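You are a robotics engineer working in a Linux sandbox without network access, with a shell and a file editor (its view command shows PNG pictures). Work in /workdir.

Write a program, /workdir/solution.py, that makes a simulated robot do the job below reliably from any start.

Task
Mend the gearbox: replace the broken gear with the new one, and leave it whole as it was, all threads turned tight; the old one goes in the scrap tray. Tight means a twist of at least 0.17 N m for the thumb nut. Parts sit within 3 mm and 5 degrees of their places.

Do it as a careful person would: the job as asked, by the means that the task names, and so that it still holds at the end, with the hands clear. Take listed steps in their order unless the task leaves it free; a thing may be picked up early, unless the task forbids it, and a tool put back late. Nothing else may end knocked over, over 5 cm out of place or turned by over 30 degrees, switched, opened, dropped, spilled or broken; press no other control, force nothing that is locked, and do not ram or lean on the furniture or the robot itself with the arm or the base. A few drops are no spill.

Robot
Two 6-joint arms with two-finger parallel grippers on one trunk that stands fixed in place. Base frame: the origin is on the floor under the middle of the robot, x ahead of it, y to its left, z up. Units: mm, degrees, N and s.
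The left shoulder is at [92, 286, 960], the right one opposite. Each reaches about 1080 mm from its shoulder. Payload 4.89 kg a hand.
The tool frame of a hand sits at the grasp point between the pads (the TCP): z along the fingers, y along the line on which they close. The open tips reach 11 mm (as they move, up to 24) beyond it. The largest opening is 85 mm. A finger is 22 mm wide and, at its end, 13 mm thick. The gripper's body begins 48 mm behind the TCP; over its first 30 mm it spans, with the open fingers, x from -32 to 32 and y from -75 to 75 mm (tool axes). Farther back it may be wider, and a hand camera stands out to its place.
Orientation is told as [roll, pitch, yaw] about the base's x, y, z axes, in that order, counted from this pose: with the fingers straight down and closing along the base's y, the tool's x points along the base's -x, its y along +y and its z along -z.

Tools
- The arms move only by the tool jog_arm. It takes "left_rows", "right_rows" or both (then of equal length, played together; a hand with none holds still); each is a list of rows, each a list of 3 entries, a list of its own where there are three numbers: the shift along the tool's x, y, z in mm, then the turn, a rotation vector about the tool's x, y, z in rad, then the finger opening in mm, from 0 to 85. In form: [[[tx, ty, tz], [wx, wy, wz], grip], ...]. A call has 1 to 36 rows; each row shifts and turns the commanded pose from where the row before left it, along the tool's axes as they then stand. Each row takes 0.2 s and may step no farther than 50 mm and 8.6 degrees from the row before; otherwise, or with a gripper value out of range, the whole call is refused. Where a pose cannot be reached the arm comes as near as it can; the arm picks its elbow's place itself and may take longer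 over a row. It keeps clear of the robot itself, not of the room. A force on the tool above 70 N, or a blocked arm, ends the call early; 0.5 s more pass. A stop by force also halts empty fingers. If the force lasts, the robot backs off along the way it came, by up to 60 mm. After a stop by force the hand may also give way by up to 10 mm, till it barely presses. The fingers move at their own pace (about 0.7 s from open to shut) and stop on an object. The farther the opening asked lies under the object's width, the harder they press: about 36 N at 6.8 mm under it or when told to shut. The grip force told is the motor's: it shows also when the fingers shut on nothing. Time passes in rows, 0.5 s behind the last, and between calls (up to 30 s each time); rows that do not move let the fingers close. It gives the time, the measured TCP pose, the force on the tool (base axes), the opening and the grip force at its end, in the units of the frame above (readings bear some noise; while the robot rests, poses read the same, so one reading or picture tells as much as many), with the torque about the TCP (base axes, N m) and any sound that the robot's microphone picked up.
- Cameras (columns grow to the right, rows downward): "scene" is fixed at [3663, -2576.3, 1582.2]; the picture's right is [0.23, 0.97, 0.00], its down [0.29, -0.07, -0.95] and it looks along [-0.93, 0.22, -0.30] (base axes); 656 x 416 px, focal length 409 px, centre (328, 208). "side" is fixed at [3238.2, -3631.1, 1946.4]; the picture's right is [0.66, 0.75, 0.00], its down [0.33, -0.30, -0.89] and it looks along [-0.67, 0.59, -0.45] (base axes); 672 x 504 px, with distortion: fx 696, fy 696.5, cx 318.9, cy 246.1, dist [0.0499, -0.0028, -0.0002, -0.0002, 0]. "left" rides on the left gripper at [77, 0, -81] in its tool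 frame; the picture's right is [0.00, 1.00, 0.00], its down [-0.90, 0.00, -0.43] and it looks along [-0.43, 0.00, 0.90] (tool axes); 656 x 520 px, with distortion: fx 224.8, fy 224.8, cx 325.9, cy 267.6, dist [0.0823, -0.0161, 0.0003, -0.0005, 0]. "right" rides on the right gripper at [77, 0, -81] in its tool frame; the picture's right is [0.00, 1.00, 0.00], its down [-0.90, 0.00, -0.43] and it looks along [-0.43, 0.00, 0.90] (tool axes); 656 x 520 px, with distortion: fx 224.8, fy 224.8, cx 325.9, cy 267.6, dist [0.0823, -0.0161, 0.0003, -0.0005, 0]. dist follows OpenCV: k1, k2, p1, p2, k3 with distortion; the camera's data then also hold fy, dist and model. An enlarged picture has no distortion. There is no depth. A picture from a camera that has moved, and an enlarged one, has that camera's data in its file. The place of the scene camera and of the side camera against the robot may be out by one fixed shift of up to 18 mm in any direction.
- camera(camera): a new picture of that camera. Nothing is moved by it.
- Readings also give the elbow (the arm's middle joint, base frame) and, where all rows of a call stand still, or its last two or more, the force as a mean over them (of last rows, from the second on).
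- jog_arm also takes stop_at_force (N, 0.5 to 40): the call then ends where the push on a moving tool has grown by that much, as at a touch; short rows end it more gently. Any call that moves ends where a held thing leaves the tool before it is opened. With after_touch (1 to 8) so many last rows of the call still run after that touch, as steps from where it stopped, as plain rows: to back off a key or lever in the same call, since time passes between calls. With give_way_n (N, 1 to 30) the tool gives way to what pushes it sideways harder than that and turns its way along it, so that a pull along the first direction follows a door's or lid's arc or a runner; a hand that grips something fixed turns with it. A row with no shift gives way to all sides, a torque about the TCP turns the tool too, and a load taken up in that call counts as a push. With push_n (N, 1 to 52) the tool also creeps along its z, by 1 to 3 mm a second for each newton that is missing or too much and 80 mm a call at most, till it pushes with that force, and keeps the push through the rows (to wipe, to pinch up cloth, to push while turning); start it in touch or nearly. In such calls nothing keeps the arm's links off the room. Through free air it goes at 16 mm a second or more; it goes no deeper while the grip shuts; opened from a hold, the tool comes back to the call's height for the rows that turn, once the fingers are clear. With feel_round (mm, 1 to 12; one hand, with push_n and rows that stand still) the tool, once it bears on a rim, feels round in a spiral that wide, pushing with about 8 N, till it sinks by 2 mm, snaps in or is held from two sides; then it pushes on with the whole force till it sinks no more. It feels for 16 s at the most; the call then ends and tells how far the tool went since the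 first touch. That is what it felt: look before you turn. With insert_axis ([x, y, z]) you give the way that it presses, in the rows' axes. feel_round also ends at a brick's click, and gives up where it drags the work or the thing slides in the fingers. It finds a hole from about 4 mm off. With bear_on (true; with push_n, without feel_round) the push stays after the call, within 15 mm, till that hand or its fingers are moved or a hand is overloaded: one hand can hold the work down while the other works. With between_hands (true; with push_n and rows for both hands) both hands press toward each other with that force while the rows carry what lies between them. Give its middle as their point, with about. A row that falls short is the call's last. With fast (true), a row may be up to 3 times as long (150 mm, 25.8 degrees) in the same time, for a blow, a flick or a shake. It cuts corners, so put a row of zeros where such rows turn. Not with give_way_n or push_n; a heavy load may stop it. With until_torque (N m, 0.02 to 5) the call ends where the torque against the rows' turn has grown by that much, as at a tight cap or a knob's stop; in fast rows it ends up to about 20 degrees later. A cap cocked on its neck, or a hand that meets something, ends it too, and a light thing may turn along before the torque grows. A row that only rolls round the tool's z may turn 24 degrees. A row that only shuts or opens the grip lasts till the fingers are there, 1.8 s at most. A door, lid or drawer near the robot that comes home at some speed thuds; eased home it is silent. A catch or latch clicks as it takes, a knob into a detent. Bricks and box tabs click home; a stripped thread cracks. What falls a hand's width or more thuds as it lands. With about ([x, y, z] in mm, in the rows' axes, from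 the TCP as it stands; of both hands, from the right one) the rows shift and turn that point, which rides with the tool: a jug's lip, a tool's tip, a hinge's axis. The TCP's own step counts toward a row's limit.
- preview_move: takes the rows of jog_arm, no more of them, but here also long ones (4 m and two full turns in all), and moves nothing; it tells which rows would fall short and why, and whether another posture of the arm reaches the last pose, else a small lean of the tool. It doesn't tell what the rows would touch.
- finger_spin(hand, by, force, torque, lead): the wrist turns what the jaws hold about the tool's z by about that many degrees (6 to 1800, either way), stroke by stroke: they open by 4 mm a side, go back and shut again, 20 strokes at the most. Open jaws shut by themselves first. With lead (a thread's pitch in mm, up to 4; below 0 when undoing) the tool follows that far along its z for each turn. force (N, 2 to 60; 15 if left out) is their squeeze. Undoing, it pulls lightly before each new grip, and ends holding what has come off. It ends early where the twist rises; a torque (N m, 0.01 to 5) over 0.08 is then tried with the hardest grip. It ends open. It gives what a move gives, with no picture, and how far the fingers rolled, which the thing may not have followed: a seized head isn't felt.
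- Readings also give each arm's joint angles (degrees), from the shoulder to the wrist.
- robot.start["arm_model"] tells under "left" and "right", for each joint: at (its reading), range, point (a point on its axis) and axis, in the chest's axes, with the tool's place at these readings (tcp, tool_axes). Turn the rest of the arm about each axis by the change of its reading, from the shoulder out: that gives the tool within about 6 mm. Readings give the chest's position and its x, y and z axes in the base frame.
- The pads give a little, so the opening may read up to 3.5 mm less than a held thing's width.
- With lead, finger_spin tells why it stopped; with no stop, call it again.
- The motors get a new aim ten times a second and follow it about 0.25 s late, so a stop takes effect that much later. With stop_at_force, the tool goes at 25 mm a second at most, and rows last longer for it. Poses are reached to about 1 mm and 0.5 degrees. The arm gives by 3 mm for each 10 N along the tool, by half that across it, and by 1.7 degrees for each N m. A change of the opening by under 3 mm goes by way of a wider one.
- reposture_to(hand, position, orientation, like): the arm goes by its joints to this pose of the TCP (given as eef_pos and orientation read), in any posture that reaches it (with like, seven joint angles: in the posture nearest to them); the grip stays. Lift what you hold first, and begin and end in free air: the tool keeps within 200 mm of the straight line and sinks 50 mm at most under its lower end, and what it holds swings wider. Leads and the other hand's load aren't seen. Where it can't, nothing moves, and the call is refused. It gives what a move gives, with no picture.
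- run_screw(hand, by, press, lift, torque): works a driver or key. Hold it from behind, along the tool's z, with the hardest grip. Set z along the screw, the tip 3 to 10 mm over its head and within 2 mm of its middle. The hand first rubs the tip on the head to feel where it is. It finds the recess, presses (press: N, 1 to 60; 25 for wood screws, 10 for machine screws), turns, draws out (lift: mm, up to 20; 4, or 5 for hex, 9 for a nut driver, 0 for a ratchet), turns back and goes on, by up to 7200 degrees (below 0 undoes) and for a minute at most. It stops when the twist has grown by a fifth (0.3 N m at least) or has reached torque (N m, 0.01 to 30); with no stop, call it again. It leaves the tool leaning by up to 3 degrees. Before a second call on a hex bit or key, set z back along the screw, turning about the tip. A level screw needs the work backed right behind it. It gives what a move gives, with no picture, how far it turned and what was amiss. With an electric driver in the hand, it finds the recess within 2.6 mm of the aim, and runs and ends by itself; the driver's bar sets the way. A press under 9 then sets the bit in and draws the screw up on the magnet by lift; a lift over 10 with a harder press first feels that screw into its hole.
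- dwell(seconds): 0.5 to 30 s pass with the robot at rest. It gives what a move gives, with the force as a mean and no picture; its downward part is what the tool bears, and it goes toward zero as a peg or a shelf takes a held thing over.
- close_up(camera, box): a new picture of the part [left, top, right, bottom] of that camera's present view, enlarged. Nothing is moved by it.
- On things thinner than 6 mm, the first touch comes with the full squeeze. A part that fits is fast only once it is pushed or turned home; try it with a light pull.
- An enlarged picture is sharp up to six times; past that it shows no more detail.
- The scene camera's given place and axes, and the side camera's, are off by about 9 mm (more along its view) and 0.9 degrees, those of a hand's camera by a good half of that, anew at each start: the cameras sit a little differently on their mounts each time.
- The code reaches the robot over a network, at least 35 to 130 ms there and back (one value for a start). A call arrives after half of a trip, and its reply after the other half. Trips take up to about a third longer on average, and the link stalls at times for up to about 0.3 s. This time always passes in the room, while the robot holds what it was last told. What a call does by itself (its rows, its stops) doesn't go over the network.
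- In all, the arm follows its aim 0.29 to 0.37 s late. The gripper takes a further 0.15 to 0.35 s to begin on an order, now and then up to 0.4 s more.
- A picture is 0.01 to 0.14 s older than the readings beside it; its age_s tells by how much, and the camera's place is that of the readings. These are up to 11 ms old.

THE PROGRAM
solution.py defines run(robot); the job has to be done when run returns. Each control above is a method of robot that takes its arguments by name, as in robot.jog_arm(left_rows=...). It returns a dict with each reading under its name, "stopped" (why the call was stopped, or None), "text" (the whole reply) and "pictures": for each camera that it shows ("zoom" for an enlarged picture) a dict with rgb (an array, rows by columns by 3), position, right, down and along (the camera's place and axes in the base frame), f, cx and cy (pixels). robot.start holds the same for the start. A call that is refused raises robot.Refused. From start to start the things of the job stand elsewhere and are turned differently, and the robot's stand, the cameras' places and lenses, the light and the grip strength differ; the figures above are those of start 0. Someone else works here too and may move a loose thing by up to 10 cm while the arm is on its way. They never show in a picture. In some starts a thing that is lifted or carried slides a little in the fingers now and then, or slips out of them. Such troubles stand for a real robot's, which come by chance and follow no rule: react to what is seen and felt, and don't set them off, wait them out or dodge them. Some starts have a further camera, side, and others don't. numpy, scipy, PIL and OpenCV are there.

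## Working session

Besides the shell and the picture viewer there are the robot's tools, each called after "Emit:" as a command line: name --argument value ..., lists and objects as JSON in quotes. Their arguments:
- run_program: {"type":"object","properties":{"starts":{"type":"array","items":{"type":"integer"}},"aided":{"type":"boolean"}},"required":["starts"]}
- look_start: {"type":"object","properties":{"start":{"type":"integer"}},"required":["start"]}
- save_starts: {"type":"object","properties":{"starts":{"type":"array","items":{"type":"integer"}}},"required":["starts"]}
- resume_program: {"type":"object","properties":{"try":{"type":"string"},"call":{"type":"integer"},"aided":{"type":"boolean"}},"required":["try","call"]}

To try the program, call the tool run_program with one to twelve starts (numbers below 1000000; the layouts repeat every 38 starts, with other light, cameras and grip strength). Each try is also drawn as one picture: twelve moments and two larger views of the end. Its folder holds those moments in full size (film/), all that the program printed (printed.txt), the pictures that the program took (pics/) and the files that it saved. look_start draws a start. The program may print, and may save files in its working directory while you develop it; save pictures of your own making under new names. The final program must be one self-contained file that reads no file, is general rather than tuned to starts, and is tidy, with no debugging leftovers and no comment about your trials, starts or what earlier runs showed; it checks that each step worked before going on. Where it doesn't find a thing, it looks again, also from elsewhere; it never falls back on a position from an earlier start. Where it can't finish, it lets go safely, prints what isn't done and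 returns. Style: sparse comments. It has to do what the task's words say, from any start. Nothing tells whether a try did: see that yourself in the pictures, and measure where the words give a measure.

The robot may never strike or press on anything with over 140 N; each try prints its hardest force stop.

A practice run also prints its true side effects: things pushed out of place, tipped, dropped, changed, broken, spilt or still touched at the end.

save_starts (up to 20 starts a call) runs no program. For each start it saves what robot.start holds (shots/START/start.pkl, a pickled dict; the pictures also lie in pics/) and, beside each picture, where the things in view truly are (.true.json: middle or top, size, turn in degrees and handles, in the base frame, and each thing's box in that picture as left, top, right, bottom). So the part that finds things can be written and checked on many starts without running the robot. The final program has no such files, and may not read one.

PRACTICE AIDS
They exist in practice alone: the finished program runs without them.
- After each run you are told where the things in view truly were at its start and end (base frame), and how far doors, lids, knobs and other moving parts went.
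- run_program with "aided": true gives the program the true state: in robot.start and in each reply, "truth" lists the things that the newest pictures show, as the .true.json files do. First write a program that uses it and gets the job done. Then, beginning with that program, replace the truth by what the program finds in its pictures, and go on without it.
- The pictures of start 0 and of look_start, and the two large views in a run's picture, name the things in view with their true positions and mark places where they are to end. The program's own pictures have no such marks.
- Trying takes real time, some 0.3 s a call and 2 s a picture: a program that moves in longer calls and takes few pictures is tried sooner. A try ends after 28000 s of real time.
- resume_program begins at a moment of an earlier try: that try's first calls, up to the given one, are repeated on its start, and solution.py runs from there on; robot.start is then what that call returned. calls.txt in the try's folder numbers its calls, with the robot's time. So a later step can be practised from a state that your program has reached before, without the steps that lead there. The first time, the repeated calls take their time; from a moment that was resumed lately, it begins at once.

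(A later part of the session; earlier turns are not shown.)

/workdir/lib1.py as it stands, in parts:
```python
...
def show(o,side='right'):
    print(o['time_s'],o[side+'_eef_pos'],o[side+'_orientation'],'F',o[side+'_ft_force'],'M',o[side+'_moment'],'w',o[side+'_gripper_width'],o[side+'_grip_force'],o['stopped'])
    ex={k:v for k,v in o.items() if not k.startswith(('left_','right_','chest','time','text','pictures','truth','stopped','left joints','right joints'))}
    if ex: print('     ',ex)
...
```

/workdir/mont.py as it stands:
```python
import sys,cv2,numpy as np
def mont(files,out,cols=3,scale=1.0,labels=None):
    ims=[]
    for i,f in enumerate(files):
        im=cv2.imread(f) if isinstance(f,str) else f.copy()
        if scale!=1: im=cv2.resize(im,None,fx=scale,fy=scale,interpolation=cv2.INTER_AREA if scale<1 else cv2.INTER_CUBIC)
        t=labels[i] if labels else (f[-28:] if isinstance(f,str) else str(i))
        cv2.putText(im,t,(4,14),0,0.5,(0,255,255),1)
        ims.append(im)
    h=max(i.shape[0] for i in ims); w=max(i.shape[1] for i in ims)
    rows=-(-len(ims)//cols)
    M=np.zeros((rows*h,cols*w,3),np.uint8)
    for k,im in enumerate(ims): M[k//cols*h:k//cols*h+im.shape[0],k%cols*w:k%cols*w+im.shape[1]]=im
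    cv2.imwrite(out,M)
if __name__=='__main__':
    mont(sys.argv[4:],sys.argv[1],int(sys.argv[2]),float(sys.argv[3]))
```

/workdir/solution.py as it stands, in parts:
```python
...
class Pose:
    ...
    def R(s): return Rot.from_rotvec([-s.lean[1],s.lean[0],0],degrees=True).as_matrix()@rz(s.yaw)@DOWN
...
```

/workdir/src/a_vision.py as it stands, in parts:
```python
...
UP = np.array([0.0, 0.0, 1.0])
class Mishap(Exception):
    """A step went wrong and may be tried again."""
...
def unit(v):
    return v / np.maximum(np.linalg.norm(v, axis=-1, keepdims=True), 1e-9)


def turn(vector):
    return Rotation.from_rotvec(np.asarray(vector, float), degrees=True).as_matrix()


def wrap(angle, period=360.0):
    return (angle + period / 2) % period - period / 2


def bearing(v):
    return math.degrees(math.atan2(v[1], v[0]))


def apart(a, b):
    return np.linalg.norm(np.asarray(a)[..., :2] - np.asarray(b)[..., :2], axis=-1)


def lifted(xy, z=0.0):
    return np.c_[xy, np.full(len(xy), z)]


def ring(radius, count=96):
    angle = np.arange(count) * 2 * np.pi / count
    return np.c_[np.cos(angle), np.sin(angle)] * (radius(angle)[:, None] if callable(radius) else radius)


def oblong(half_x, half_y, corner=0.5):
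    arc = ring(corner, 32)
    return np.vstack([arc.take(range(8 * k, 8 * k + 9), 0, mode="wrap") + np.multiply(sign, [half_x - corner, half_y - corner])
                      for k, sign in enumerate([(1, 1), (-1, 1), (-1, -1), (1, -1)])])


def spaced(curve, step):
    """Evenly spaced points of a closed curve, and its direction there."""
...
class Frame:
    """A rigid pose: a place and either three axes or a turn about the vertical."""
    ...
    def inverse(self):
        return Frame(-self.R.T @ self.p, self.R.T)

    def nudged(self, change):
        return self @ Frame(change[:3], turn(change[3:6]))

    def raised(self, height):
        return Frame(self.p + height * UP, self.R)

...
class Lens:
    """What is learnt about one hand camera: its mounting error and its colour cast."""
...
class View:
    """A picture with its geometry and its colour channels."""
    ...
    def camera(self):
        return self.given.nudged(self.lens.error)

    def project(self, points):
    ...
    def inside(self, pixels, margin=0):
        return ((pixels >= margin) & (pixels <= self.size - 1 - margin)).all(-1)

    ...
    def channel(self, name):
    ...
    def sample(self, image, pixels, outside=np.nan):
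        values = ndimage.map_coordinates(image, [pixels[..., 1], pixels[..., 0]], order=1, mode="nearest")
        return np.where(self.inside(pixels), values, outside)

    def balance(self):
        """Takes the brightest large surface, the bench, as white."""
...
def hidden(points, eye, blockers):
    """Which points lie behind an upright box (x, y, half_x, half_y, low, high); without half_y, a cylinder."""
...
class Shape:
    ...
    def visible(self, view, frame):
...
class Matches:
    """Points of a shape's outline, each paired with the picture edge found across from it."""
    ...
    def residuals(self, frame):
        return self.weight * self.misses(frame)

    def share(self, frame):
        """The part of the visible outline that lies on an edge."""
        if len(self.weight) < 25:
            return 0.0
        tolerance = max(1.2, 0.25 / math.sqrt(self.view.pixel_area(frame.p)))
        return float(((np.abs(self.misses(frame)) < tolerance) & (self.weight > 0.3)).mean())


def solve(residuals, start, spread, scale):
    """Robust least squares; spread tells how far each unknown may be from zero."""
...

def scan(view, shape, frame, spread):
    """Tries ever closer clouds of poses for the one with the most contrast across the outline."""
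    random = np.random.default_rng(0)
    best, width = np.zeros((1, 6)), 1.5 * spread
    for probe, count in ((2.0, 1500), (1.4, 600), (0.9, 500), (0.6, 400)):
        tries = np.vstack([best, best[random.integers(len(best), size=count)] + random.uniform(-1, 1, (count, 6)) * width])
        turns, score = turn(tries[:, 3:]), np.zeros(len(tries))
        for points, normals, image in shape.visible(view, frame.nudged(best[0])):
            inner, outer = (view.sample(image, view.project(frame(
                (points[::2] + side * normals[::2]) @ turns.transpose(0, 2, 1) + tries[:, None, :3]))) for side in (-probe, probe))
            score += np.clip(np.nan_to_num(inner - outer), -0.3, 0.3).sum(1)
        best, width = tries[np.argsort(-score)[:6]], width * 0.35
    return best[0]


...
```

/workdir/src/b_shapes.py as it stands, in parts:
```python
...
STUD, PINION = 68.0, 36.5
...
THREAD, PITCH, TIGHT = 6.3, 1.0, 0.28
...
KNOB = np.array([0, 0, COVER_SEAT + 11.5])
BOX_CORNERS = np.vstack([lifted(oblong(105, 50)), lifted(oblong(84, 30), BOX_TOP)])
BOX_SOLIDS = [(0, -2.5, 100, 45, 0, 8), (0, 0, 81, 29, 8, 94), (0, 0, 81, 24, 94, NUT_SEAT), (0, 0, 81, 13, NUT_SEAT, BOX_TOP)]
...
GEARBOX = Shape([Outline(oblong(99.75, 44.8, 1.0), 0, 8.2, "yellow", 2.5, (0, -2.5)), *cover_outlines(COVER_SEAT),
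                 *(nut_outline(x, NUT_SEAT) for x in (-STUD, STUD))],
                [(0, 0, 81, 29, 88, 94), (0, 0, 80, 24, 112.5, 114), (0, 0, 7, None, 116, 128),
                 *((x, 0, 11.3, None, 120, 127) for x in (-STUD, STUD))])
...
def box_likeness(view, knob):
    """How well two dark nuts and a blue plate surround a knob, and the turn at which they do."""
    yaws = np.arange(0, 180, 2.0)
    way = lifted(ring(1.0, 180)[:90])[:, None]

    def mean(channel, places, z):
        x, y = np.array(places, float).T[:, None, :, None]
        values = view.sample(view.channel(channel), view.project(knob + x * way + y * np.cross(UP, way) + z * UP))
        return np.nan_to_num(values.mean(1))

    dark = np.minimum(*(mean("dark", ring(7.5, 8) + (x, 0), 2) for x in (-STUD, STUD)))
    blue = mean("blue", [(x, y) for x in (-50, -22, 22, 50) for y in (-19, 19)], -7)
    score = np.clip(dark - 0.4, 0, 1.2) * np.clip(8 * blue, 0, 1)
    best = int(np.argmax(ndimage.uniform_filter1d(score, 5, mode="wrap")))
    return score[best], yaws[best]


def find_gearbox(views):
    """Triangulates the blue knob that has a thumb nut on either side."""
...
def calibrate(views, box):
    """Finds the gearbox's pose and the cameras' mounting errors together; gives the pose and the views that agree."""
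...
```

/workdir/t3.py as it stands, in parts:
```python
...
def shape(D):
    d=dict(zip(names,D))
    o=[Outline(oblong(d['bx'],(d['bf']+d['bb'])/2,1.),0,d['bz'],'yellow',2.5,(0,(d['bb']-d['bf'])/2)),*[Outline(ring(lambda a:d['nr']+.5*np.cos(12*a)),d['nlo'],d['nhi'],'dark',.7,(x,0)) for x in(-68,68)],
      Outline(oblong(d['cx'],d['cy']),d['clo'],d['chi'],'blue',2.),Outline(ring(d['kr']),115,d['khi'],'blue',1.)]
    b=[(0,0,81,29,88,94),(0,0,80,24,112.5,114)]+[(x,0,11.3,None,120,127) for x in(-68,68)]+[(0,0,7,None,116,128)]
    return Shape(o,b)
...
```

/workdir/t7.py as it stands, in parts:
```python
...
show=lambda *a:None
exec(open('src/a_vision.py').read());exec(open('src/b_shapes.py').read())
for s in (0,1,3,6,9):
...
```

```bash
cd /workdir && python - <<'EOF'
import re
s=open('src/b_shapes.py').read()
s=s.replace('''    def mean(channel, places, z):
        x, y = np.array(places, float).T[:, None, :, None]
        values = view.sample(view.channel(channel), view.project(knob + x * way + y * np.cross(UP, way) + z * UP))
        return np.nan_to_num(values.mean(1))

    dark = np.minimum(*(mean("dark", ring(7.5, 8) + (x, 0), 2) for x in (-STUD, STUD)))
    blue = mean("blue", [(x, y) for x in (-50, -22, 22, 50) for y in (-19, 19)], -7)
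''','''    def values(channel, places, z):
        x, y = np.array(places, float).T[:, None, :, None]
        return view.sample(view.channel(channel), view.project(knob + x * way + y * np.cross(UP, way) + z * UP), 0)

    dark = np.minimum(*(values("dark", ring(7.5, 8) + (x, 0), 2).mean(1) for x in (-STUD, STUD)))
    blue = np.clip(values("blue", [(x, y) for x in (-50, -22, 22, 50) for y in (-19, 19)], -7), 0, 0.3).mean(1)
''').replace('np.clip(8 * blue, 0, 1)','np.clip(10 * blue, 0, 1)')
open('src/b_shapes.py','w').write(s)
s=open('src/a_vision.py').read()
i=s.index('def scan(')
s=s[:i]+'''def scan(view, shape, pivot, within, spread):
    """Tries ever closer clouds of poses for the one with the most contrast across the outline."""
    random = np.random.default_rng(0)
    best, width = np.zeros((1, 6)), 1.5 * spread
    for probe, count in ((2.0, 1200), (1.4, 600), (0.9, 500), (0.6, 400)):
        tries = np.vstack([best, best[random.integers(len(best), size=count)] + random.uniform(-1, 1, (count, 6)) * width])
        turns, score = turn(tries[:, 3:]).transpose(0, 2, 1), np.zeros(len(tries))
        for points, normals, image in shape.visible(view, pivot.nudged(best[0]) @ within):
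            inner, outer = (view.sample(image, view.project(pivot(within((points + side * normals)[::2]) @ turns + tries[:, None, :3])))
                            for side in (-probe, probe))
            score += np.clip(np.nan_to_num(inner - outer), -0.3, 0.3).sum(1)
        best, width = tries[np.argsort(-score)[:6]], width * 0.35
    return best[0]


def fit(view, shape, frame, spread, axes=None):
    """Shifts and turns a frame till the shape lies on the picture's edges; gives it and the share that matches."""
    spread = np.array(spread, float)
    pivot = Frame(frame.p, frame.R if axes is None else axes)
    within = pivot.inverse() @ frame
    free, change = spread > 0, scan(view, shape, pivot, within, spread)

    def moved(x):
        change[free] = x
        return pivot.nudged(change) @ within

    x = change[free]
    for reach in (7, 4, 2.5):
        matches = Matches(view, shape, moved(x), reach)
        x = solve(lambda y: matches.residuals(moved(y)), x, spread[free], reach / 4)
    show(view, shape, moved(x), matches)  # dev
    return moved(x), matches.share(moved(x))
'''
open('src/a_vision.py','w').write(s)
EOF
cat > src/c_bench.py <<'EOF'


# ---- The bench

def bare_pixels(view, seeds):
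    """The plain, uncoloured patches of a picture that hold many of the seeds, points on the bench."""
    slope = 0
    for name in ("light", "yellow"):
        smooth = cv2.GaussianBlur(view.channel(name), (0, 0), 0.7)
        slope = np.maximum(slope, np.hypot(*np.gradient(smooth)))
    plain = (slope < 0.022) & (np.abs(view.channel("yellow")) < 0.16) & (np.abs(view.channel("red")) < 0.13)
    plain = ndimage.binary_opening(plain & (view.channel("dark") < 0.9), iterations=2)
    labels, _ = ndimage.label(plain)
    pixels = view.project(seeds)
    x, y = np.round(pixels[view.inside(pixels)]).astype(int).T
    names, counts = np.unique(labels[y, x][labels[y, x] > 0], return_counts=True)
    return np.isin(labels, names[counts >= 0.12 * counts.sum()]).astype(np.float32)


class Bench:
    """A map of the bench top: where it is bare, and how high things may stand on it."""
    CELL, CORNER, CELLS, TALLEST = 5.0, np.array([250.0, -750.0]), (230, 300), 290
    MARGINS = (0, 10, 20, 35)

    def __init__(self, box, views):
        self.z = box.p[2]
        self.points = lifted(np.indices(self.CELLS).reshape(2, -1).T * self.CELL + self.CORNER, self.z)
        seeds = box(lifted(spaced(oblong(140, 85, 40), 8)[0]))
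        masks = [bare_pixels(view, seeds) for view in views]
        self.masks = masks  # dev
        heights = np.full(len(self.points), float(self.TALLEST))
        for height in range(0, self.TALLEST, 10):
            unknown = np.flatnonzero(heights == self.TALLEST)
            votes = sum(view.sample(mask, view.project(self.points[unknown] + height * UP), 0) > 0.5
                        for view, mask in zip(views, masks))
            heights[unknown[votes >= 2]] = height
        labels, _ = ndimage.label((heights == 0).reshape(self.CELLS))
        self.bare = labels == np.argmax(np.bincount(labels.ravel())[1:]) + 1
        outline = cv2.convexHull(np.argwhere(self.bare)[:, ::-1].astype(np.int32))
        self.top = cv2.fillConvexPoly(np.zeros(self.CELLS, np.uint8), outline, 1) > 0
        heights *= self.top.ravel()
        local = box.inverse()(self.points)
        heights[(np.abs(local[:, :2]) < (108, 55)).all(1)] = 0
        for x, y, half_x, half_y, _, high in BOX_SOLIDS:
            heights[(np.abs(local[:, :2] - (x, y)) < (half_x + 2, half_y + 2)).all(1)] = high
        self.heights = [cv2.dilate(heights.reshape(self.CELLS), self.disc(margin)) for margin in self.MARGINS]

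    def disc(self, radius):
        return cv2.getStructuringElement(cv2.MORPH_ELLIPSE, (2 * round(radius / self.CELL) + 1,) * 2)

    def at(self, grid, points):
        cells = np.round((np.asarray(points)[..., :2] - self.CORNER) / self.CELL).astype(int)
        cells = np.clip(cells, 0, np.array(self.CELLS) - 1)
        return grid[cells[..., 0], cells[..., 1]]

    def headroom(self, points, level=2):
        return points[..., 2] - self.z - self.at(self.heights[level], points)

    def risk(self, points):
        """A measure of how near to something the points of a hand come."""
        return sum(np.clip(4 - self.headroom(points, level), 0, 30).sum() / 3 ** level for level in range(len(self.MARGINS)))

    def room(self, things):
        """How far each cell is from anything, the bench's edge included."""
        free = self.bare.ravel().copy()
        for points in things:
            for point in points:
                free &= apart(self.points, point) > 8
        return ndimage.distance_transform_edt(free.reshape(self.CELLS)) * self.CELL

    def confirm_bare(self, view, points):
        """Checks a patch of the bench in a new picture, and notes it if something lies there now."""
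        points = points[~view.veil(points)]
        mask = bare_pixels(view, self.points[self.bare.ravel() & (apart(self.points, points.mean(0)) < 120)])
        taken = points[view.sample(mask, view.project(points), 1) < 0.5]
        if len(taken) <= 0.06 * len(points):
            return True
        self.cover(taken)
        return False

    def cover(self, points):
        for point in points:
            self.bare &= (apart(self.points, point) > 8).reshape(self.CELLS)
EOF
cat > src/d_hand.py <<'EOF'


# ---- The hands. A hand's frame is its tool frame turned upright: z toward the wrist, the camera toward -x.

FLIP = np.diag([-1.0, 1.0, -1.0])
FINGER_TIP = 23.5


def frame_of(stance):
    """A stance is x, y, z, the turn about the vertical, and the wrist's lean toward x and y."""
    return Frame(stance[:3], turn([-stance[5], stance[4], 0]) @ turn(UP * stance[3]))


class Hand:
    def __init__(self, robot, side):
        self.robot, self.side = robot, side
        self.sign = 1 if side == "left" else -1
        self.shoulder = np.array([60.0, 420.0 * self.sign, 960.0])
        self.home = Frame([450, 330 * self.sign, 1100])
        self.grip, self.part, self.held = 85.0, None, None
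        self.read(robot.start)
        self.aim = self.stance(self.frame)
        self.lens = Lens()
        self.first = View(robot.start["pictures"][side], self.lens)
        self.mount = self.frame.inverse() @ self.first.given

    def read(self, reply):
        self.frame = Frame(reply[self.side + "_eef_pos"],
                           Rotation.from_euler("xyz", reply[self.side + "_orientation"], degrees=True).as_matrix())
        self.width = reply[self.side + "_gripper_width"]
        self.force = np.array(reply[self.side + "_ft_force"])

    def arm(self, frame):
        """The heading of the arm's plane, the forearm's end, and the reach left over, for a pose of the hand."""
        wrist = frame([0, 0, 242]) - self.shoulder
        heading = bearing(wrist) + self.sign * math.degrees(math.asin(min(134 / np.hypot(*wrist[:2]), 1)))
        normal = turn(UP * heading)[:, 1]
        end = wrist + 100 * unit(np.cross(frame.R[:, 2], normal)) + 134 * self.sign * normal
        return heading, end + self.shoulder, min(817 - np.linalg.norm(end), np.hypot(*end[:2]) - 200)

    def spare(self, frame):
        return self.arm(frame)[2]

    def stance(self, frame):
        lean = frame.tilt * unit(frame.R[:2, 2])
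        yaw, heading = bearing(turn([lean[1], -lean[0], 0]) @ frame.R[:, 0]), self.arm(frame)[0]
        return np.r_[frame.p, heading + wrap(yaw - heading), lean]

    def twist(self, frame):
        return abs(self.stance(frame)[3] - self.arm(frame)[0])

    def leaning(self, frame, angle, about):
        """The pose tipped toward the shoulder about a point."""
        pivot = Frame(about, turn(angle * np.cross(UP, unit((self.shoulder - about) * (1, 1, 0)))))
        return pivot @ Frame(frame.p - about, frame.R)

    def within_reach(self, frame, about=None):
        for angle in range(0, 60, 2):
            tipped = self.leaning(frame, angle, frame.p if about is None else about)
            if self.spare(tipped) > 3:
                break
        return tipped

    def body(self, frame, opening, load=True):
        """Points on the underside of the hand, of the forearm and of what the hand holds."""
        half = opening / 2
        points = [(x, side * (half + y), z) for x in (-11, 11) for side in (-1, 1)
                  for y, z in ((0, -FINGER_TIP), (13, -FINGER_TIP), (30, 5), (42, 28))]
        points += [(x, y, 48) for x in (-32, 0, 32) for y in range(-75, 76, 25)]
        points += [(x, y, 58) for x in (-55, -80, -105) for y in (-28, 0, 28)]
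        points = np.vstack([points, lifted(ring(52, 12), 110)])
        if load and self.part:
            points = np.vstack([points, self.held(self.part.footprint)])
        end = self.arm(frame)[1]
        forearm = [end + (self.shoulder + 350 * UP - end) * part + lifted(ring(35, 6), -40) for part in (0, 0.1, 0.2)]
        return np.vstack([frame(points), *forearm])

    def rows(self, goal, step, count=None):
        change = goal - self.aim
        angle = abs(change[3]) + np.linalg.norm(change[4:])
        count = count or max(1, math.ceil(np.linalg.norm(change[:3]) / step), math.ceil(angle / 8.2))
        frames = [frame_of(self.aim + change * k / count) for k in range(count + 1)]
        self.aim = goal.copy()
        moves = [a.inverse() @ b for a, b in zip(frames, frames[1:])]
        return [[(FLIP @ m.p).tolist(), (FLIP @ Rotation.from_matrix(m.R).as_rotvec()).tolist(), self.grip] for m in moves]

    def still(self, count):
        return [[[0, 0, 0], [0, 0, 0], self.grip]] * count

    def follow(self, reply, rebased=False):
        """Takes in a reply; notices a part that has left the fingers."""
        self.read(reply)
        measured, aim = self.stance(self.frame), frame_of(self.aim)
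        if rebased or reply["stopped"] or np.linalg.norm(self.frame.p - aim.p) > 4 or np.abs(measured - self.aim)[3:].max() > 2:
            self.aim = measured
        if self.part:
            self.part.frame = self.frame @ self.held
            if self.width < self.part.width - 5 or "left the" in (reply["stopped"] or ""):
                part, self.part = self.part, None
                part.place = None
                raise Mishap(f"the {part.name} slipped out of the fingers")
        return reply["stopped"]

    def play(self, rows, rebased=False, **options):
        for first in range(0, len(rows), 36):
            reply = self.robot.jog_arm(**{self.side + "_rows": rows[first:first + 36]}, **options)
            if first + 36 < len(rows) and not reply["stopped"]:
                continue
            return self.follow(reply, rebased)

    def move(self, *frames, settle=0, step=None):
        rows = []
        for frame in frames:
            goal = self.stance(frame)
            if np.abs(goal - self.aim).max() > 0.05:
                rows += (self.still(1) if rows else []) + self.rows(goal, step or (28 if self.part else 45))
        stopped = self.play(rows + self.still(settle))
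        if stopped:
            raise Mishap(f"the {self.side} arm was stopped: {stopped}")

    def feel(self, frame, force, step=4.0):
        """Goes slowly toward a pose; tells whether it touched something first."""
        return bool(self.play(self.rows(self.stance(frame), step), stop_at_force=force))

    def rise(self, height, settle=0):
        self.move(self.within_reach(frame_of(self.aim).raised(height)), settle=settle, step=10)

    def set_grip(self, opening):
        self.grip = float(opening)
        self.play(self.still(2))

    def travel(self, bench, goal, opening=None, settle=0):
        """Goes to a pose: up as far as need be, across, and down."""
        start = frame_of(self.aim)
        self.grip = self.grip if opening is None else float(opening)
        for z in np.arange(min(start.p[2], goal.p[2]), bench.z + 380, 12):
            corners = [self.within_reach(f.raised(z - f.p[2])) if z > f.p[2] else f for f in (start, goal)]
            a, b = map(self.stance, corners)
            count = 2 + int(apart(a, b) / 15 + abs(a[3] - b[3]) / 10)
            if all(bench.headroom(self.body(frame_of(s), max(self.grip, self.width))).min() > 12 for s in np.linspace(a, b, count)):
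                break
        self.move(*corners, goal, settle=settle)

    def spin(self, by, **options):
        reply = self.robot.finger_spin(hand=self.side, by=by, lead=math.copysign(PITCH, by), **options)
        return self.follow(reply, True) or ""

    def viewpoint(self, target, distance, yaw=0, lean=0):
        """A pose from which the camera looks at a point; yaw counts from the line from the shoulder."""
        frame = Frame(target, bearing(target - self.shoulder) + yaw)
        frame = frame.nudged(np.r_[-self.mount(distance * unit(np.array([0, -0.12, 1]))), 0, 0, 0])
        return self.within_reach(self.leaning(frame, lean, target), target)

    def seen(self, picture):
        view = View(picture, self.lens)
        view.hand = view.given @ self.mount.inverse()
        half, local = self.width / 2, view.hand.inverse()
        blockers = [(0, side * (half + y), 11.8, y + 0.5, low, high) for side in (-1, 1)
                    for y, low, high in ((8, -FINGER_TIP - 0.5, -10), (12, -10, 12), (24, 12, 48))] + [(0, 0, 34, 75, 46, 60)]
        view.veil = lambda points: hidden(local(points), local(view.camera.p), blockers)
        return view

    def look(self):
        return self.seen(self.robot.camera(camera=self.side)["pictures"][self.side])

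    def close_up(self, points):
        present = copy.copy(self.first)
        present.given = self.frame @ self.mount
        pixels = present.project(points)
        low, high = pixels.min(0) - 6, pixels.max(0) + 6
        half = np.minimum(np.maximum((high - low) / 2, present.size / 12), present.size / 2)
        middle = np.clip((low + high) / 2, half, present.size - half)
        box = [int(v) for v in (*(middle - half), *(middle + half))]
        return self.seen(self.robot.close_up(camera=self.side, box=box)["pictures"]["zoom"])
EOF
cat > src/e_job.py <<'EOF'


# ---- The job

class Job:
    def __init__(self, robot):
        self.robot = robot
        self.hands = [Hand(robot, "left"), Hand(robot, "right")]

    def move_both(self, *frames):
        goals = [hand.stance(frame) for hand, frame in zip(self.hands, frames)]
        count = max(len(copy.copy(hand).rows(goal, 45)) for hand, goal in zip(self.hands, goals))
        reply = self.robot.jog_arm(**{hand.side + "_rows": hand.rows(goal, 45, count) + hand.still(2)
                                      for hand, goal in zip(self.hands, goals)})
        for hand in self.hands:
            hand.follow(reply)

    def survey(self):
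        views = []
        for x, y, z, yaw, lean in ((600, 230, 1120, 0, 20), (600, 300, 1150, -25, 25), (520, 170, 1150, 20, 30)):
            self.move_both(*(frame_of([x, y * hand.sign, z, yaw * hand.sign, -lean, 0]) for hand in self.hands))
            for hand in self.hands:
                views.append(hand.look())
                if len(views) <= 2:
                    views[-1].balance()
            box = find_gearbox(views)
            if box:
                break
        else:
            raise Mishap("the gearbox is not in sight")
        close_ups = []
        for hand in sorted(self.hands, key=lambda h: -apart(h.shoulder, box.p)):
            poses = [hand.viewpoint(box(KNOB) + shift * unit(np.cross(UP, box.p - hand.shoulder)), *view)
                     for shift, *view in ((0, 220, 0, 35), (0, 200, 70), (70, 280, 0), (-70, 210, 0), (0, 200, -70))]
            self.move_both(*(poses[0].raised(60) if h is hand else h.home for h in self.hands))
            for k, pose in enumerate(poses):
                hand.move(pose, settle=5)
                close_ups.append(hand.close_up(box(BOX_CORNERS)))
                if k in (1, 2, 4):
                    views.append(hand.look())
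            hand.rise(60)
        self.box, agreeing = calibrate(close_ups, box)
        note("box", self.box.p, self.box.yaw, len(agreeing), [h.lens.error for h in self.hands])  # dev
        self.bench = Bench(self.box, views)
        dump_map(self, views)  # dev


def run(robot):
    job = Job(robot)
    job.survey()
    a, b = job.hands  # dev
    job.move_both(Frame([600, 130, 1100], -90), Frame([600, -150, 1150], 0))  # dev
    a.move(frame_of([600, 130, 1150, -90, 0, 60]), settle=2)  # dev
    a.look()  # dev
    b.move(Frame([600, -150, 1150], 90), settle=2)  # dev
    a.look()  # dev
EOF
cat > src/z_dev.py <<'EOF'


import pickle, time, traceback
np.set_printoptions(suppress=True, precision=2, linewidth=200)
LOG = []
DEV = dict(calls=0, shown=0, t=0.0, robot=None)


def note(*a):
    line = f"[{DEV['calls']}] " + " ".join(f"{x:.2f}" if isinstance(x, (float, np.floating)) else str(x) for x in a)
    with open("log.txt", "a") as f:
        f.write(line + "\n")


def show(view, shape, frame, m):
    im = view.rgb[..., ::-1].copy()
    for pts, col in ((view.project(frame(m.points)), (0, 255, 0)), (m.pixels[m.weight > 0.3], (0, 0, 255))):
        for u in pts:
            if np.all(np.abs(u) < 5000):
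                cv2.circle(im, tuple(np.round(u * 8).astype(int)), 6, col, -1, cv2.LINE_AA, 3)
    im = im[::-1, ::-1].copy()
    cv2.putText(im, f"{m.share(frame):.2f}", (5, im.shape[0] - 8), 0, 0.7, (0, 255, 255), 2)
    DEV["shown"] += 1
    if shape is not GEARBOX or m.share(frame) < 0.6:
        cv2.imwrite(f"fit_{DEV['calls']:03d}_{DEV['shown']:03d}.jpg", im)


def dump_map(job, views):
    b = job.bench
    im = cv2.applyColorMap((b.heights[0] * 0.85).astype(np.uint8), cv2.COLORMAP_JET)
    im[b.bare] = 255
    im[~b.top] = 60
    cv2.imwrite("map.png", cv2.resize(im[::-1, ::-1], None, fx=2, fy=2, interpolation=cv2.INTER_NEAREST))
    ims = [cv2.resize((v.rgb[..., ::-1] * (1 - 0.5 * m[..., None] * np.array([1, 0, 1]))).astype(np.uint8)[::-1, ::-1], (328, 260)) for v, m in zip(views, b.masks)]
    cv2.imwrite("masks.jpg", np.vstack([np.hstack(ims[:4]), np.hstack(ims[-4:])]))
    del b.masks


class Recorder:
    def __init__(self, robot):
        self.__dict__["inner"] = robot

    def __getattr__(self, name):
        f = getattr(self.inner, name)
        if name in ("start", "Refused"):
            return f

        def call(**k):
            DEV["calls"] += 1
            o = f(**k)
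            sides = [s for s in ("left", "right") if s + "_rows" in k or k.get("hand") == s]
            opt = {a: (len(b) if a.endswith("_rows") else b) for a, b in k.items()}
            txt = " ".join(f"{s[0]} {o[s + '_eef_pos']} {o[s + '_orientation']} F{o[s + '_ft_force']} M{o[s + '_moment']} w{o[s + '_gripper_width']} g{o[s + '_grip_force']}" for s in sides)
            extra = [l for l in o["text"].split("\n") if not l.startswith(("left_", "right_", "time_s", "chest", "left joints", "right joints"))] if sides else ""
            note("   ", o.get("time_s", ""), name, opt, txt, extra or "")
            return o
        return call


_run = run


def run(robot):
    try:
        _run(Recorder(robot))
    except Exception:
        print(traceback.format_exc()[-900:])
        note(traceback.format_exc())
EOF
cat > build.py <<'EOF'
import sys,glob,re
final='final' in sys.argv
s=''.join(open(f).read() for f in sorted(glob.glob('src/[a-y]_*.py')))
if final: s=''.join(l for l in s.splitlines(True) if not l.rstrip().endswith('# dev'))
else: s+=open('src/z_dev.py').read()
for a in sys.argv[1:]:
    if a.endswith('.py'): s+=open(a).read()
open('solution.py','w').write(s); compile(s,'solution.py','exec'); print(len(s.splitlines()),'lines')
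EOF
python build.py
```

```text
796 lines
```

Emit:
run_program --starts '[0,3,6,7,15]'

```text
start 0: the program ran to its end; ended at 77 s after 38 calls; force stops 0; side effects: none; picture: runs/010_start0/film.png
truly, at the start (base frame, mm): small gear middle [813.0, 140.0, 842.0], turned 18.0 degrees; small gear middle [887.0, 140.0, 842.0], turned 18.0 degrees; new gear middle [914.0, 219.0, 747.0], turned -147.0 degrees; gear cover middle [850.0, 140.0, 860.0], turned 0.0 degrees; thumb nut middle [782.0, 140.0, 862.0], turned 0.0 degrees; thumb nut middle [918.0, 140.0, 862.0], turned 0.0 degrees; broken gear middle [850.0, 140.0, 842.0], turned 0.0 degrees; scrap top [605.0, 118.0, 744.0], turned 28.0 degrees; leaflet middle [798.0, 411.0, 873.0], turned -11.0 degrees; oil can middle [400.0, 540.0, 833.0], turned 12.0 degrees; scrap tray middle [605.0, 118.0, 754.0], turned 28.0 degrees
truly, at the end (base frame, mm): small gear middle [813.0, 140.0, 842.0], turned 18.0 degrees; small gear middle [887.0, 140.0, 842.0], turned 18.0 degrees; new gear middle [914.0, 219.0, 747.0], turned -147.0 degrees; gear cover middle [850.0, 140.0, 860.0], turned 0.0 degrees; thumb nut middle [782.0, 140.0, 862.0], turned 0.0 degrees; thumb nut middle [918.0, 140.0, 862.0], turned 0.0 degrees; broken gear middle [850.0, 140.0, 842.0], turned 0.0 degrees; scrap top [605.0, 118.0, 744.0], turned 28.0 degrees; scrap tray middle [605.0, 118.0, 754.0], turned 28.0 degrees

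start 3: the program ran to its end; ended at 76 s after 38 calls; force stops 0; side effects: none; picture: runs/010_start3/film.png
truly, at the start (base frame, mm): small gear middle [840.0, -14.0, 842.0], turned -72.0 degrees; small gear middle [840.0, -87.0, 842.0], turned -72.0 degrees; new gear middle [704.0, -130.0, 747.0], turned 162.0 degrees; gear cover middle [840.0, -50.0, 860.0], turned -90.0 degrees; thumb nut middle [840.0, 18.0, 862.0], turned -90.0 degrees; thumb nut middle [840.0, -118.0, 862.0], turned -90.0 degrees; broken gear middle [840.0, -50.0, 842.0], turned -90.0 degrees; scrap top [938.0, 87.0, 744.0], turned -55.0 degrees
truly, at the end (base frame, mm): small gear middle [840.0, -14.0, 842.0], turned -72.0 degrees; small gear middle [840.0, -87.0, 842.0], turned -72.0 degrees; new gear middle [704.0, -130.0, 747.0], turned 162.0 degrees; gear cover middle [840.0, -50.0, 860.0], turned -90.0 degrees; thumb nut middle [840.0, 18.0, 862.0], turned -90.0 degrees; thumb nut middle [840.0, -118.0, 862.0], turned -90.0 degrees; broken gear middle [840.0, -50.0, 842.0], turned -90.0 degrees; scrap top [938.0, 87.0, 744.0], turned -55.0 degrees

start 6: the program ran to its end; ended at 80 s after 38 calls; force stops 0; side effects: none; picture: runs/010_start6/film.png
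truly, at the start (base frame, mm): small gear middle [840.0, -114.0, 842.0], turned -72.0 degrees; small gear middle [840.0, -187.0, 842.0], turned -72.0 degrees; new gear middle [727.0, -127.0, 747.0], turned -101.0 degrees; gear cover middle [840.0, -150.0, 860.0], turned -90.0 degrees; thumb nut middle [840.0, -82.0, 862.0], turned -90.0 degrees; thumb nut middle [840.0, -218.0, 862.0], turned -90.0 degrees; broken gear middle [840.0, -150.0, 842.0], turned -90.0 degrees; scrap top [877.0, 141.0, 744.0], turned -102.0 degrees; orange ball middle [877.0, -505.0, 765.0], turned -153.0 degrees; ball dish middle [877.0, -505.0, 749.0], turned -57.0 degrees
truly, at the end (base frame, mm): small gear middle [840.0, -114.0, 842.0], turned -72.0 degrees; small gear middle [840.0, -187.0, 842.0], turned -72.0 degrees; new gear middle [727.0, -127.0, 747.0], turned -101.0 degrees; gear cover middle [840.0, -150.0, 860.0], turned -90.0 degrees; thumb nut middle [840.0, -82.0, 862.0], turned -90.0 degrees; thumb nut middle [840.0, -218.0, 862.0], turned -90.0 degrees; broken gear middle [840.0, -150.0, 842.0], turned -90.0 degrees; scrap top [877.0, 141.0, 744.0], turned -102.0 degrees

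start 7: the program ran to its end; ended at 74 s after 38 calls; force stops 0; side effects: none; picture: runs/010_start7/film.png
truly, at the start (base frame, mm): small gear middle [790.0, 36.0, 842.0], turned -72.0 degrees; small gear middle [790.0, -37.0, 842.0], turned -72.0 degrees; new gear middle [752.0, -170.0, 747.0], turned -177.0 degrees; gear cover middle [790.0, 0.0, 860.0], turned -90.0 degrees; thumb nut middle [790.0, 68.0, 862.0], turned -90.0 degrees; thumb nut middle [790.0, -68.0, 862.0], turned -90.0 degrees; broken gear middle [790.0, 0.0, 842.0], turned -90.0 degrees; scrap top [747.0, 183.0, 744.0], turned -91.0 degrees; scrap tray middle [747.0, 183.0, 754.0], turned -91.0 degrees; orange ball middle [747.0, -378.0, 765.0], turned 169.0 degrees; ball dish middle [747.0, -378.0, 749.0], turned -94.0 degrees
truly, at the end (base frame, mm): small gear middle [790.0, 36.0, 842.0], turned -72.0 degrees; small gear middle [790.0, -37.0, 842.0], turned -72.0 degrees; new gear middle [752.0, -170.0, 747.0], turned -177.0 degrees; gear cover middle [790.0, 0.0, 860.0], turned -90.0 degrees; thumb nut middle [790.0, 68.0, 862.0], turned -90.0 degrees; thumb nut middle [790.0, -68.0, 862.0], turned -90.0 degrees; broken gear middle [790.0, 0.0, 842.0], turned -90.0 degrees; scrap top [747.0, 183.0, 744.0], turned -91.0 degrees; scrap tray middle [747.0, 183.0, 754.0], turned -91.0 degrees

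start 15: the program ran to its end; ended at 79 s after 38 calls; force stops 0; side effects: none; picture: runs/010_start15/film.png
truly, at the start (base frame, mm): small gear middle [840.0, 36.0, 842.0], turned -72.0 degrees; small gear middle [840.0, -37.0, 842.0], turned -72.0 degrees; new gear middle [1020.0, 145.0, 747.0], turned 172.0 degrees; gear cover middle [840.0, 0.0, 860.0], turned -90.0 degrees; thumb nut middle [840.0, 68.0, 862.0], turned -90.0 degrees; thumb nut middle [840.0, -68.0, 862.0], turned -90.0 degrees; broken gear middle [840.0, 0.0, 842.0], turned -90.0 degrees; scrap top [867.0, 206.0, 744.0], turned -116.0 degrees; scrap tray middle [867.0, 206.0, 754.0], turned -116.0 degrees
truly, at the end (base frame, mm): small gear middle [840.0, 36.0, 842.0], turned -72.0 degrees; small gear middle [840.0, -37.0, 842.0], turned -72.0 degrees; new gear middle [1020.0, 145.0, 747.0], turned 172.0 degrees; gear cover middle [840.0, 0.0, 860.0], turned -90.0 degrees; thumb nut middle [840.0, 68.0, 862.0], turned -90.0 degrees; thumb nut middle [840.0, -68.0, 862.0], turned -90.0 degrees; broken gear middle [840.0, 0.0, 842.0], turned -90.0 degrees; scrap top [867.0, 206.0, 744.0], turned -116.0 degrees
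```

```bash
cd /workdir && grep -h "\] box" runs/010_*/log.txt; ls runs/010_start0 runs/010_start0/pics | tr '\n' ' '; python mont.py v/a.png 3 0.9 runs/010_start{0,3,6,7,15}/map.png runs/010_start7/pics/038_left.png; python mont.py v/b.png 1 1 runs/010_start{0,7}/masks.jpg
```

```text
[33] box [850.45 138.99 740.15] 0.08 9 [array([-2.76, -3.47,  1.01,  0.37,  0.51, -0.13]), array([-1.73, -0.74,  7.65, -0.24,  0.2 ,  0.45])]
[33] box [840.68  -0.21 739.64] -90.05 9 [array([-4.09, -2.88,  9.07, -0.35,  0.12,  0.5 ]), array([ -1.96,  -1.42, -10.77,   0.01,  -0.04,  -0.24])]
[33] box [839.01 -50.89 739.32] -90.03 10 [array([-7.61,  3.21,  2.49, -0.43,  0.35, -0.13]), array([-3.77,  0.83, -3.92, -0.09, -0.13,  0.02])]
[33] box [ 839.56 -150.57  739.13] -90.02 10 [array([-4.29, -2.65,  5.57, -0.13,  0.18,  0.08]), array([ 2.27, -1.1 ,  6.89,  0.47, -0.17, -0.29])]
[33] box [789.82  -0.73 739.23] -90.05 10 [array([-0.09, -5.68,  4.15, -0.51,  0.  ,  0.01]), array([-4.19, -2.08,  5.25, -0.19, -0.14, -0.24])]
runs/010_start0: calls.txt film film.png log.txt map.png masks.jpg pics printed.txt solution.py  runs/010_start0/pics: 000_left.json 000_left.png 000_right.json 000_right.png 000_scene.json 000_scene.png 000_side.json 000_side.png 002_left.json 002_left.png 003_right.json 003_right.png 007_zoom.json 007_zoom.png 010_zoom.json 010_zoom.png 011_right.json 011_right.png 013_zoom.json 013_zoom.png 014_right.json 014_right.png 017_zoom.json 017_zoom.png 019_zoom.json 019_zoom.png 020_right.json 020_right.png 026_zoom.json 026_zoom.png 028_zoom.json 028_zoom.png 029_left.json 029_left.png 032_zoom.json 032_zoom.png 033_left.json 033_left.png 035_zoom.json 035_zoom.png 038_zoom.json 038_zoom.png 039_left.json 039_left.png 044_left.json 044_left.png 047_left.json 047_left.png [ WARN:0@0.087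] global loadsave.cpp:275 findDecoder imread_('runs/010_start7/pics/038_left.png'): can't open/read file: check file path/integrity
Traceback (most recent call last):
  File "/workdir/mont.py", line 16, in <module>
    mont(sys.argv[4:],sys.argv[1],int(sys.argv[2]),float(sys.argv[3]))
    ~~~~^^^^^^^^^^^^^^^^^^^^^^^^^^^^^^^^^^^^^^^^^^^^^^^^^^^^^^^^^^^^^^
  File "/workdir/mont.py", line 6, in mont
    if scale!=1: im=cv2.resize(im,None,fx=scale,fy=scale,interpolation=cv2.INTER_AREA if scale<1 else cv2.INTER_CUBIC)
                    ~~~~~~~~~~^^^^^^^^^^^^^^^^^^^^^^^^^^^^^^^^^^^^^^^^^^^^^^^^^^^^^^^^^^^^^^^^^^^^^^^^^^^^^^^^^^^^^^^^
cv2.error: OpenCV(4.12.0) /io/opencv/modules/imgproc/src/resize.cpp:4208: error: (-215:Assertion failed) !ssize.empty() in function 'resize'
```

View /workdir/v/a.png

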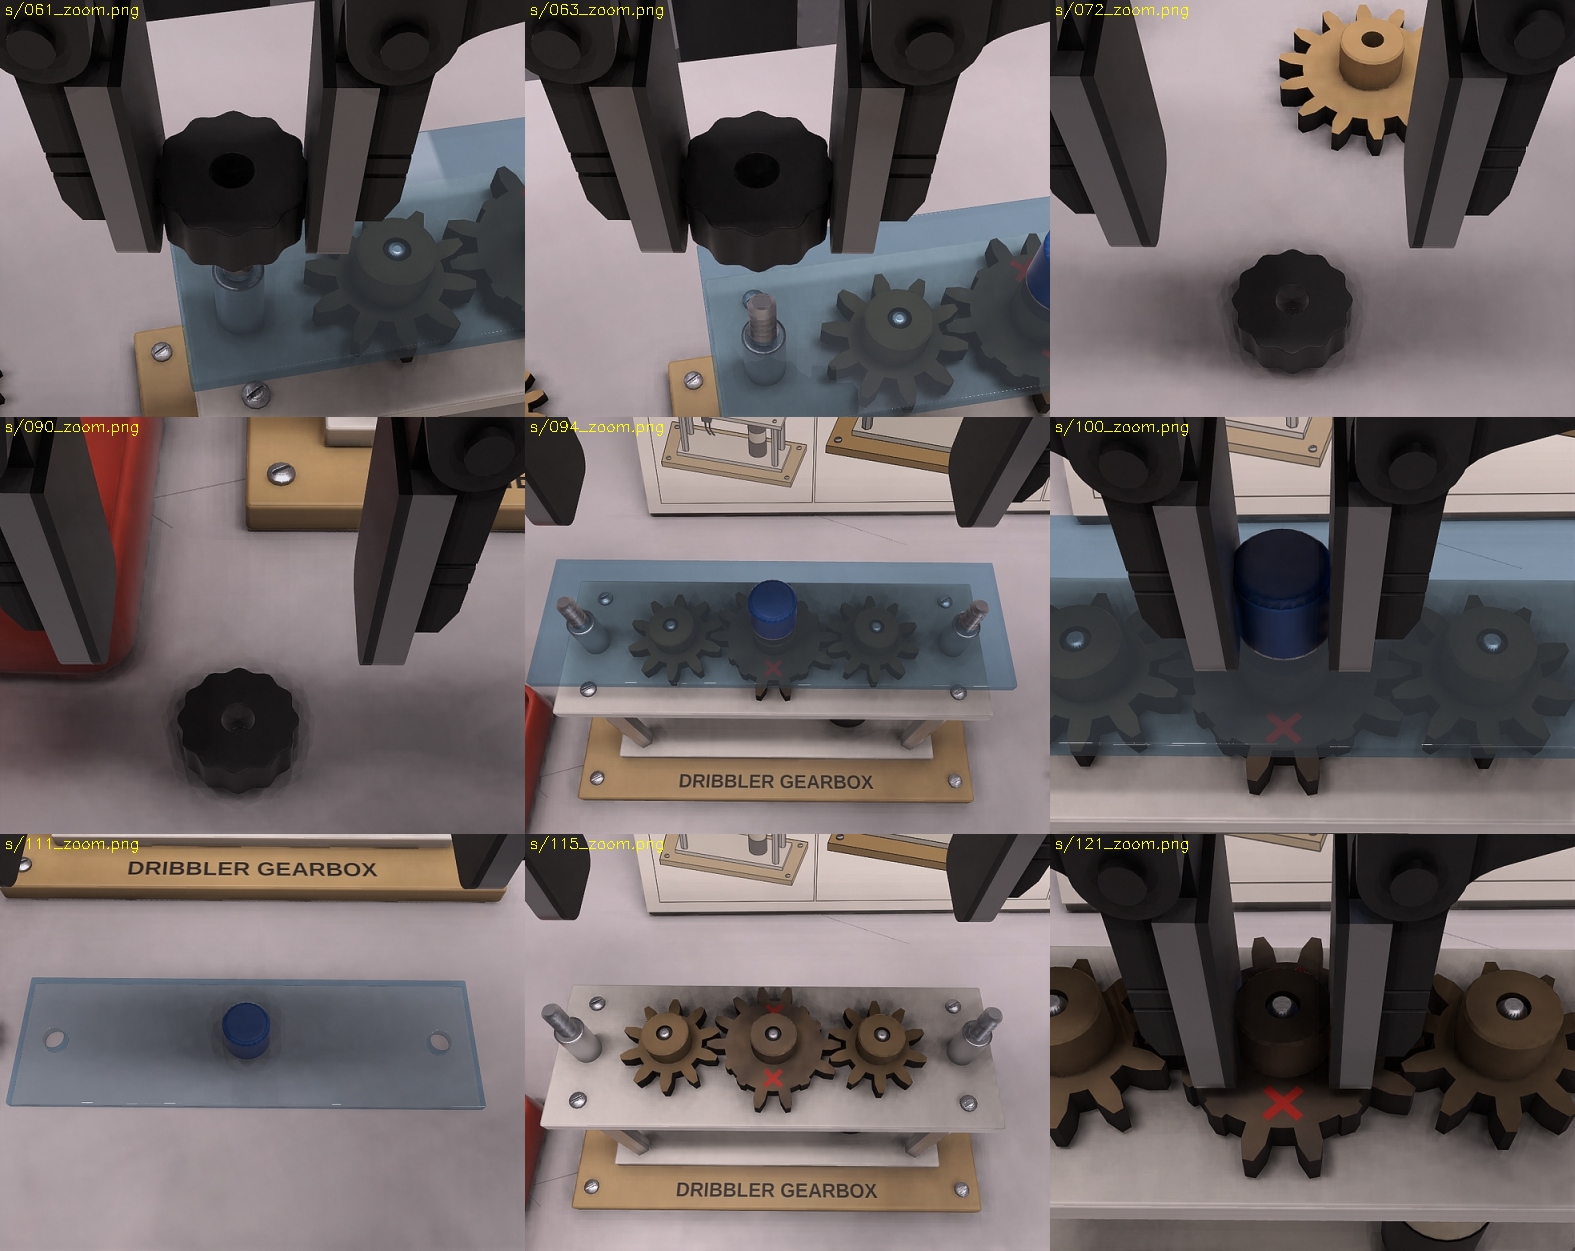

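View /workdir/v/b.png

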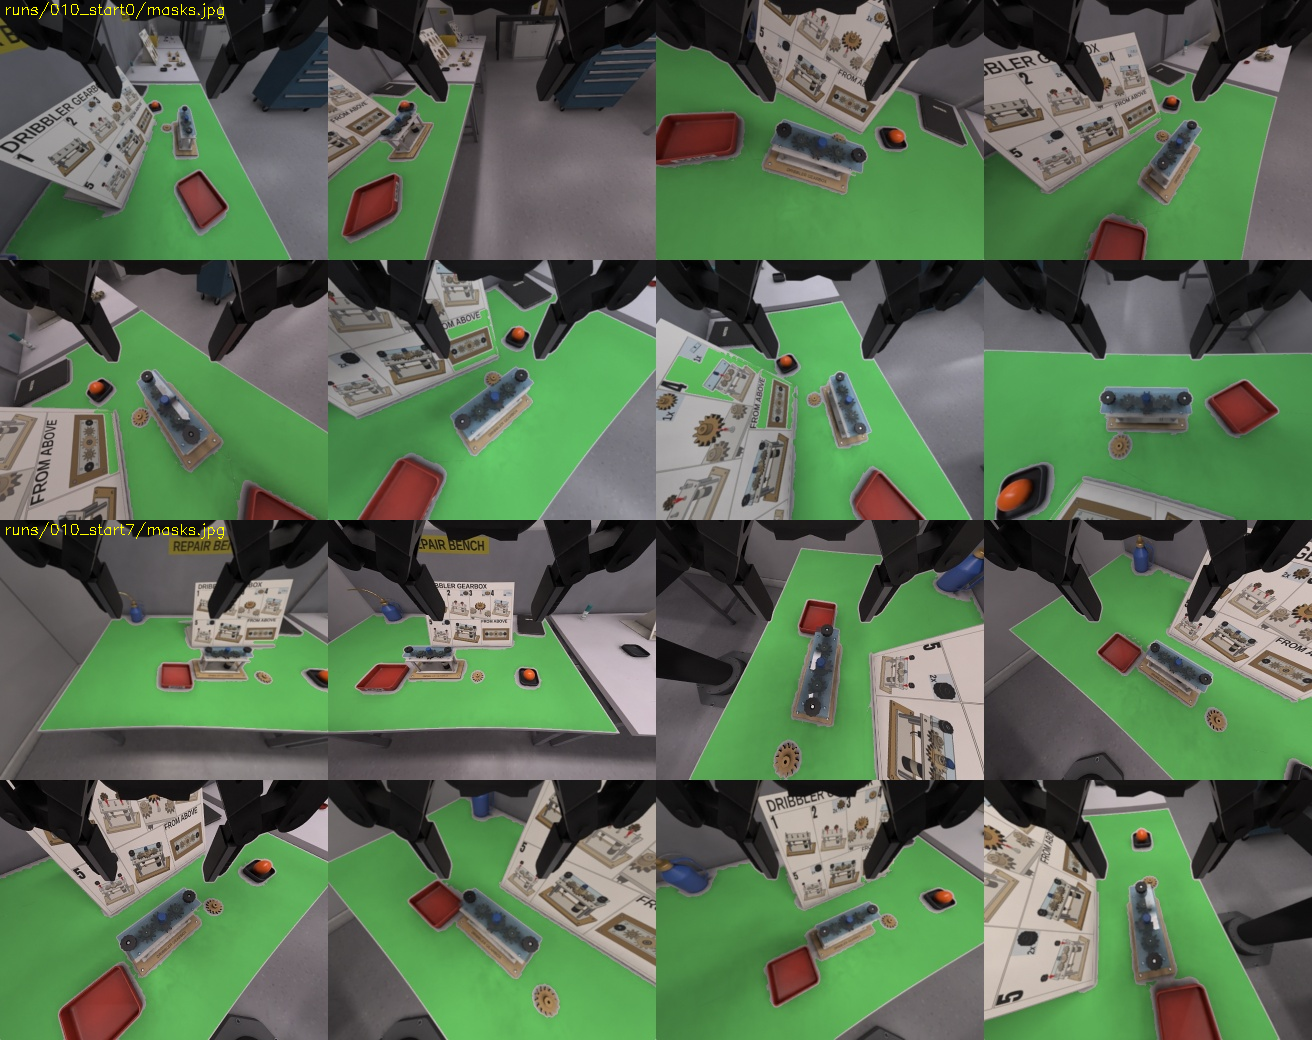

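```bash
cd /workdir && python - <<'EOF'
s=open('mont.py').read()
s=s.replace("    ims=[]\n","    import os\n    if os.path.exists(out): os.remove(out)\n    files=[f for f in files if not isinstance(f,str) or os.path.exists(f)]\n    ims=[]\n",1)
open('mont.py','w').write(s)
EOF
python mont.py v/a.png 3 0.8 runs/010_start{0,3,7,15}/map.png runs/010_start7/pics/{044,047}_left.png; cat runs/010_start7/pics/04{4,7}_left.json | cut -c1-300; head -c 1500 runs/010_start7/calls.txt;  cut -c1-200 runs/010_start7/log.txt | sed -n 4,12p
```

```text
{"position": [599.7, 238.6, 1124.3], "right": [1.0, -0.0026, -0.0044], "down": [0.0042, -0.0811, 0.9967], "along": [-0.0029, -0.9967, -0.0811], "f": 224.8, "cx": 325.9, "cy": 267.6, "fy": 224.8, "dist": [0.0823, -0.0161, 0.0003, -0.0005, 0], "model": "radial", "age_s": 0.034}{"position": [599.7, 238
1 1.9 s jog_arm
2 2.0 s camera
3 3.2 s camera
4 6.2 s jog_arm
5 8.3 s jog_arm
6 8.4 s close_up
7 12.8 s jog_arm
8 12.9 s close_up
9 13.1 s camera
10 16.4 s jog_arm
11 16.5 s close_up
12 16.6 s camera
13 19.1 s jog_arm
14 19.2 s close_up
15 22.5 s jog_arm
16 22.6 s close_up
17 22.7 s camera
18 24.6 s jog_arm
19 28.0 s jog_arm
20 30.1 s jog_arm
21 30.2 s close_up
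22 34.5 s jog_arm
23 34.6 s close_up
24 34.8 s camera
25 38.1 s jog_arm
26 38.2 s close_up
27 38.3 s camera
28 40.8 s jog_arm
29 40.9 s close_up
30 44.3 s jog_arm
31 44.3 s close_up
32 44.5 s camera
33 46.5 s jog_arm
34 67.3 s jog_arm
35 70.0 s jog_arm
36 70.1 s camera
37 73.5 s jog_arm
38 73.5 s camera
[4]     6.20 jog_arm {'left_rows': 9, 'right_rows': 9} l [450.0, 330.0, 1099.5] [0.0, 0.0, -0.2] F[0.0, 0.2, -0.8] M[0.01, -0.01, -0.01] w85.2 g0.2 r [726.5, -31.9, 1039.1] [0.2, -35.1, 30.0] F[-0.6, 
[5]     8.30 jog_arm {'right_rows': 7} r [725.7, -31.3, 979.3] [0.2, -35.1, 30.0] F[-0.3, 0.8, -0.1] M[-0.03, -0.03, -0.01] w85.3 g0.0 
[6]      close_up {'camera': 'right', 'box': [218, 40, 423, 283]}  
[7]     12.80 jog_arm {'right_rows': 18} r [782.5, 14.9, 978.8] [0.2, 0.0, 100.1] F[-0.2, -0.2, 0.3] M[-0.04, 0.0, 0.02] w85.3 g0.1 
[8]      close_up {'camera': 'right', 'box': [274, 102, 395, 330]}  
[9]      camera {'camera': 'right'}  
[10]     16.40 jog_arm {'right_rows': 13} r [739.5, 56.7, 1055.0] [0.3, 0.0, 34.9] F[-0.3, -0.8, -0.5] M[0.01, -0.04, -0.02] w85.3 g0.1 
[11]      close_up {'camera': 'right', 'box': [178, 137, 355, 294]}  
[12]      camera {'camera': 'right'}  
```

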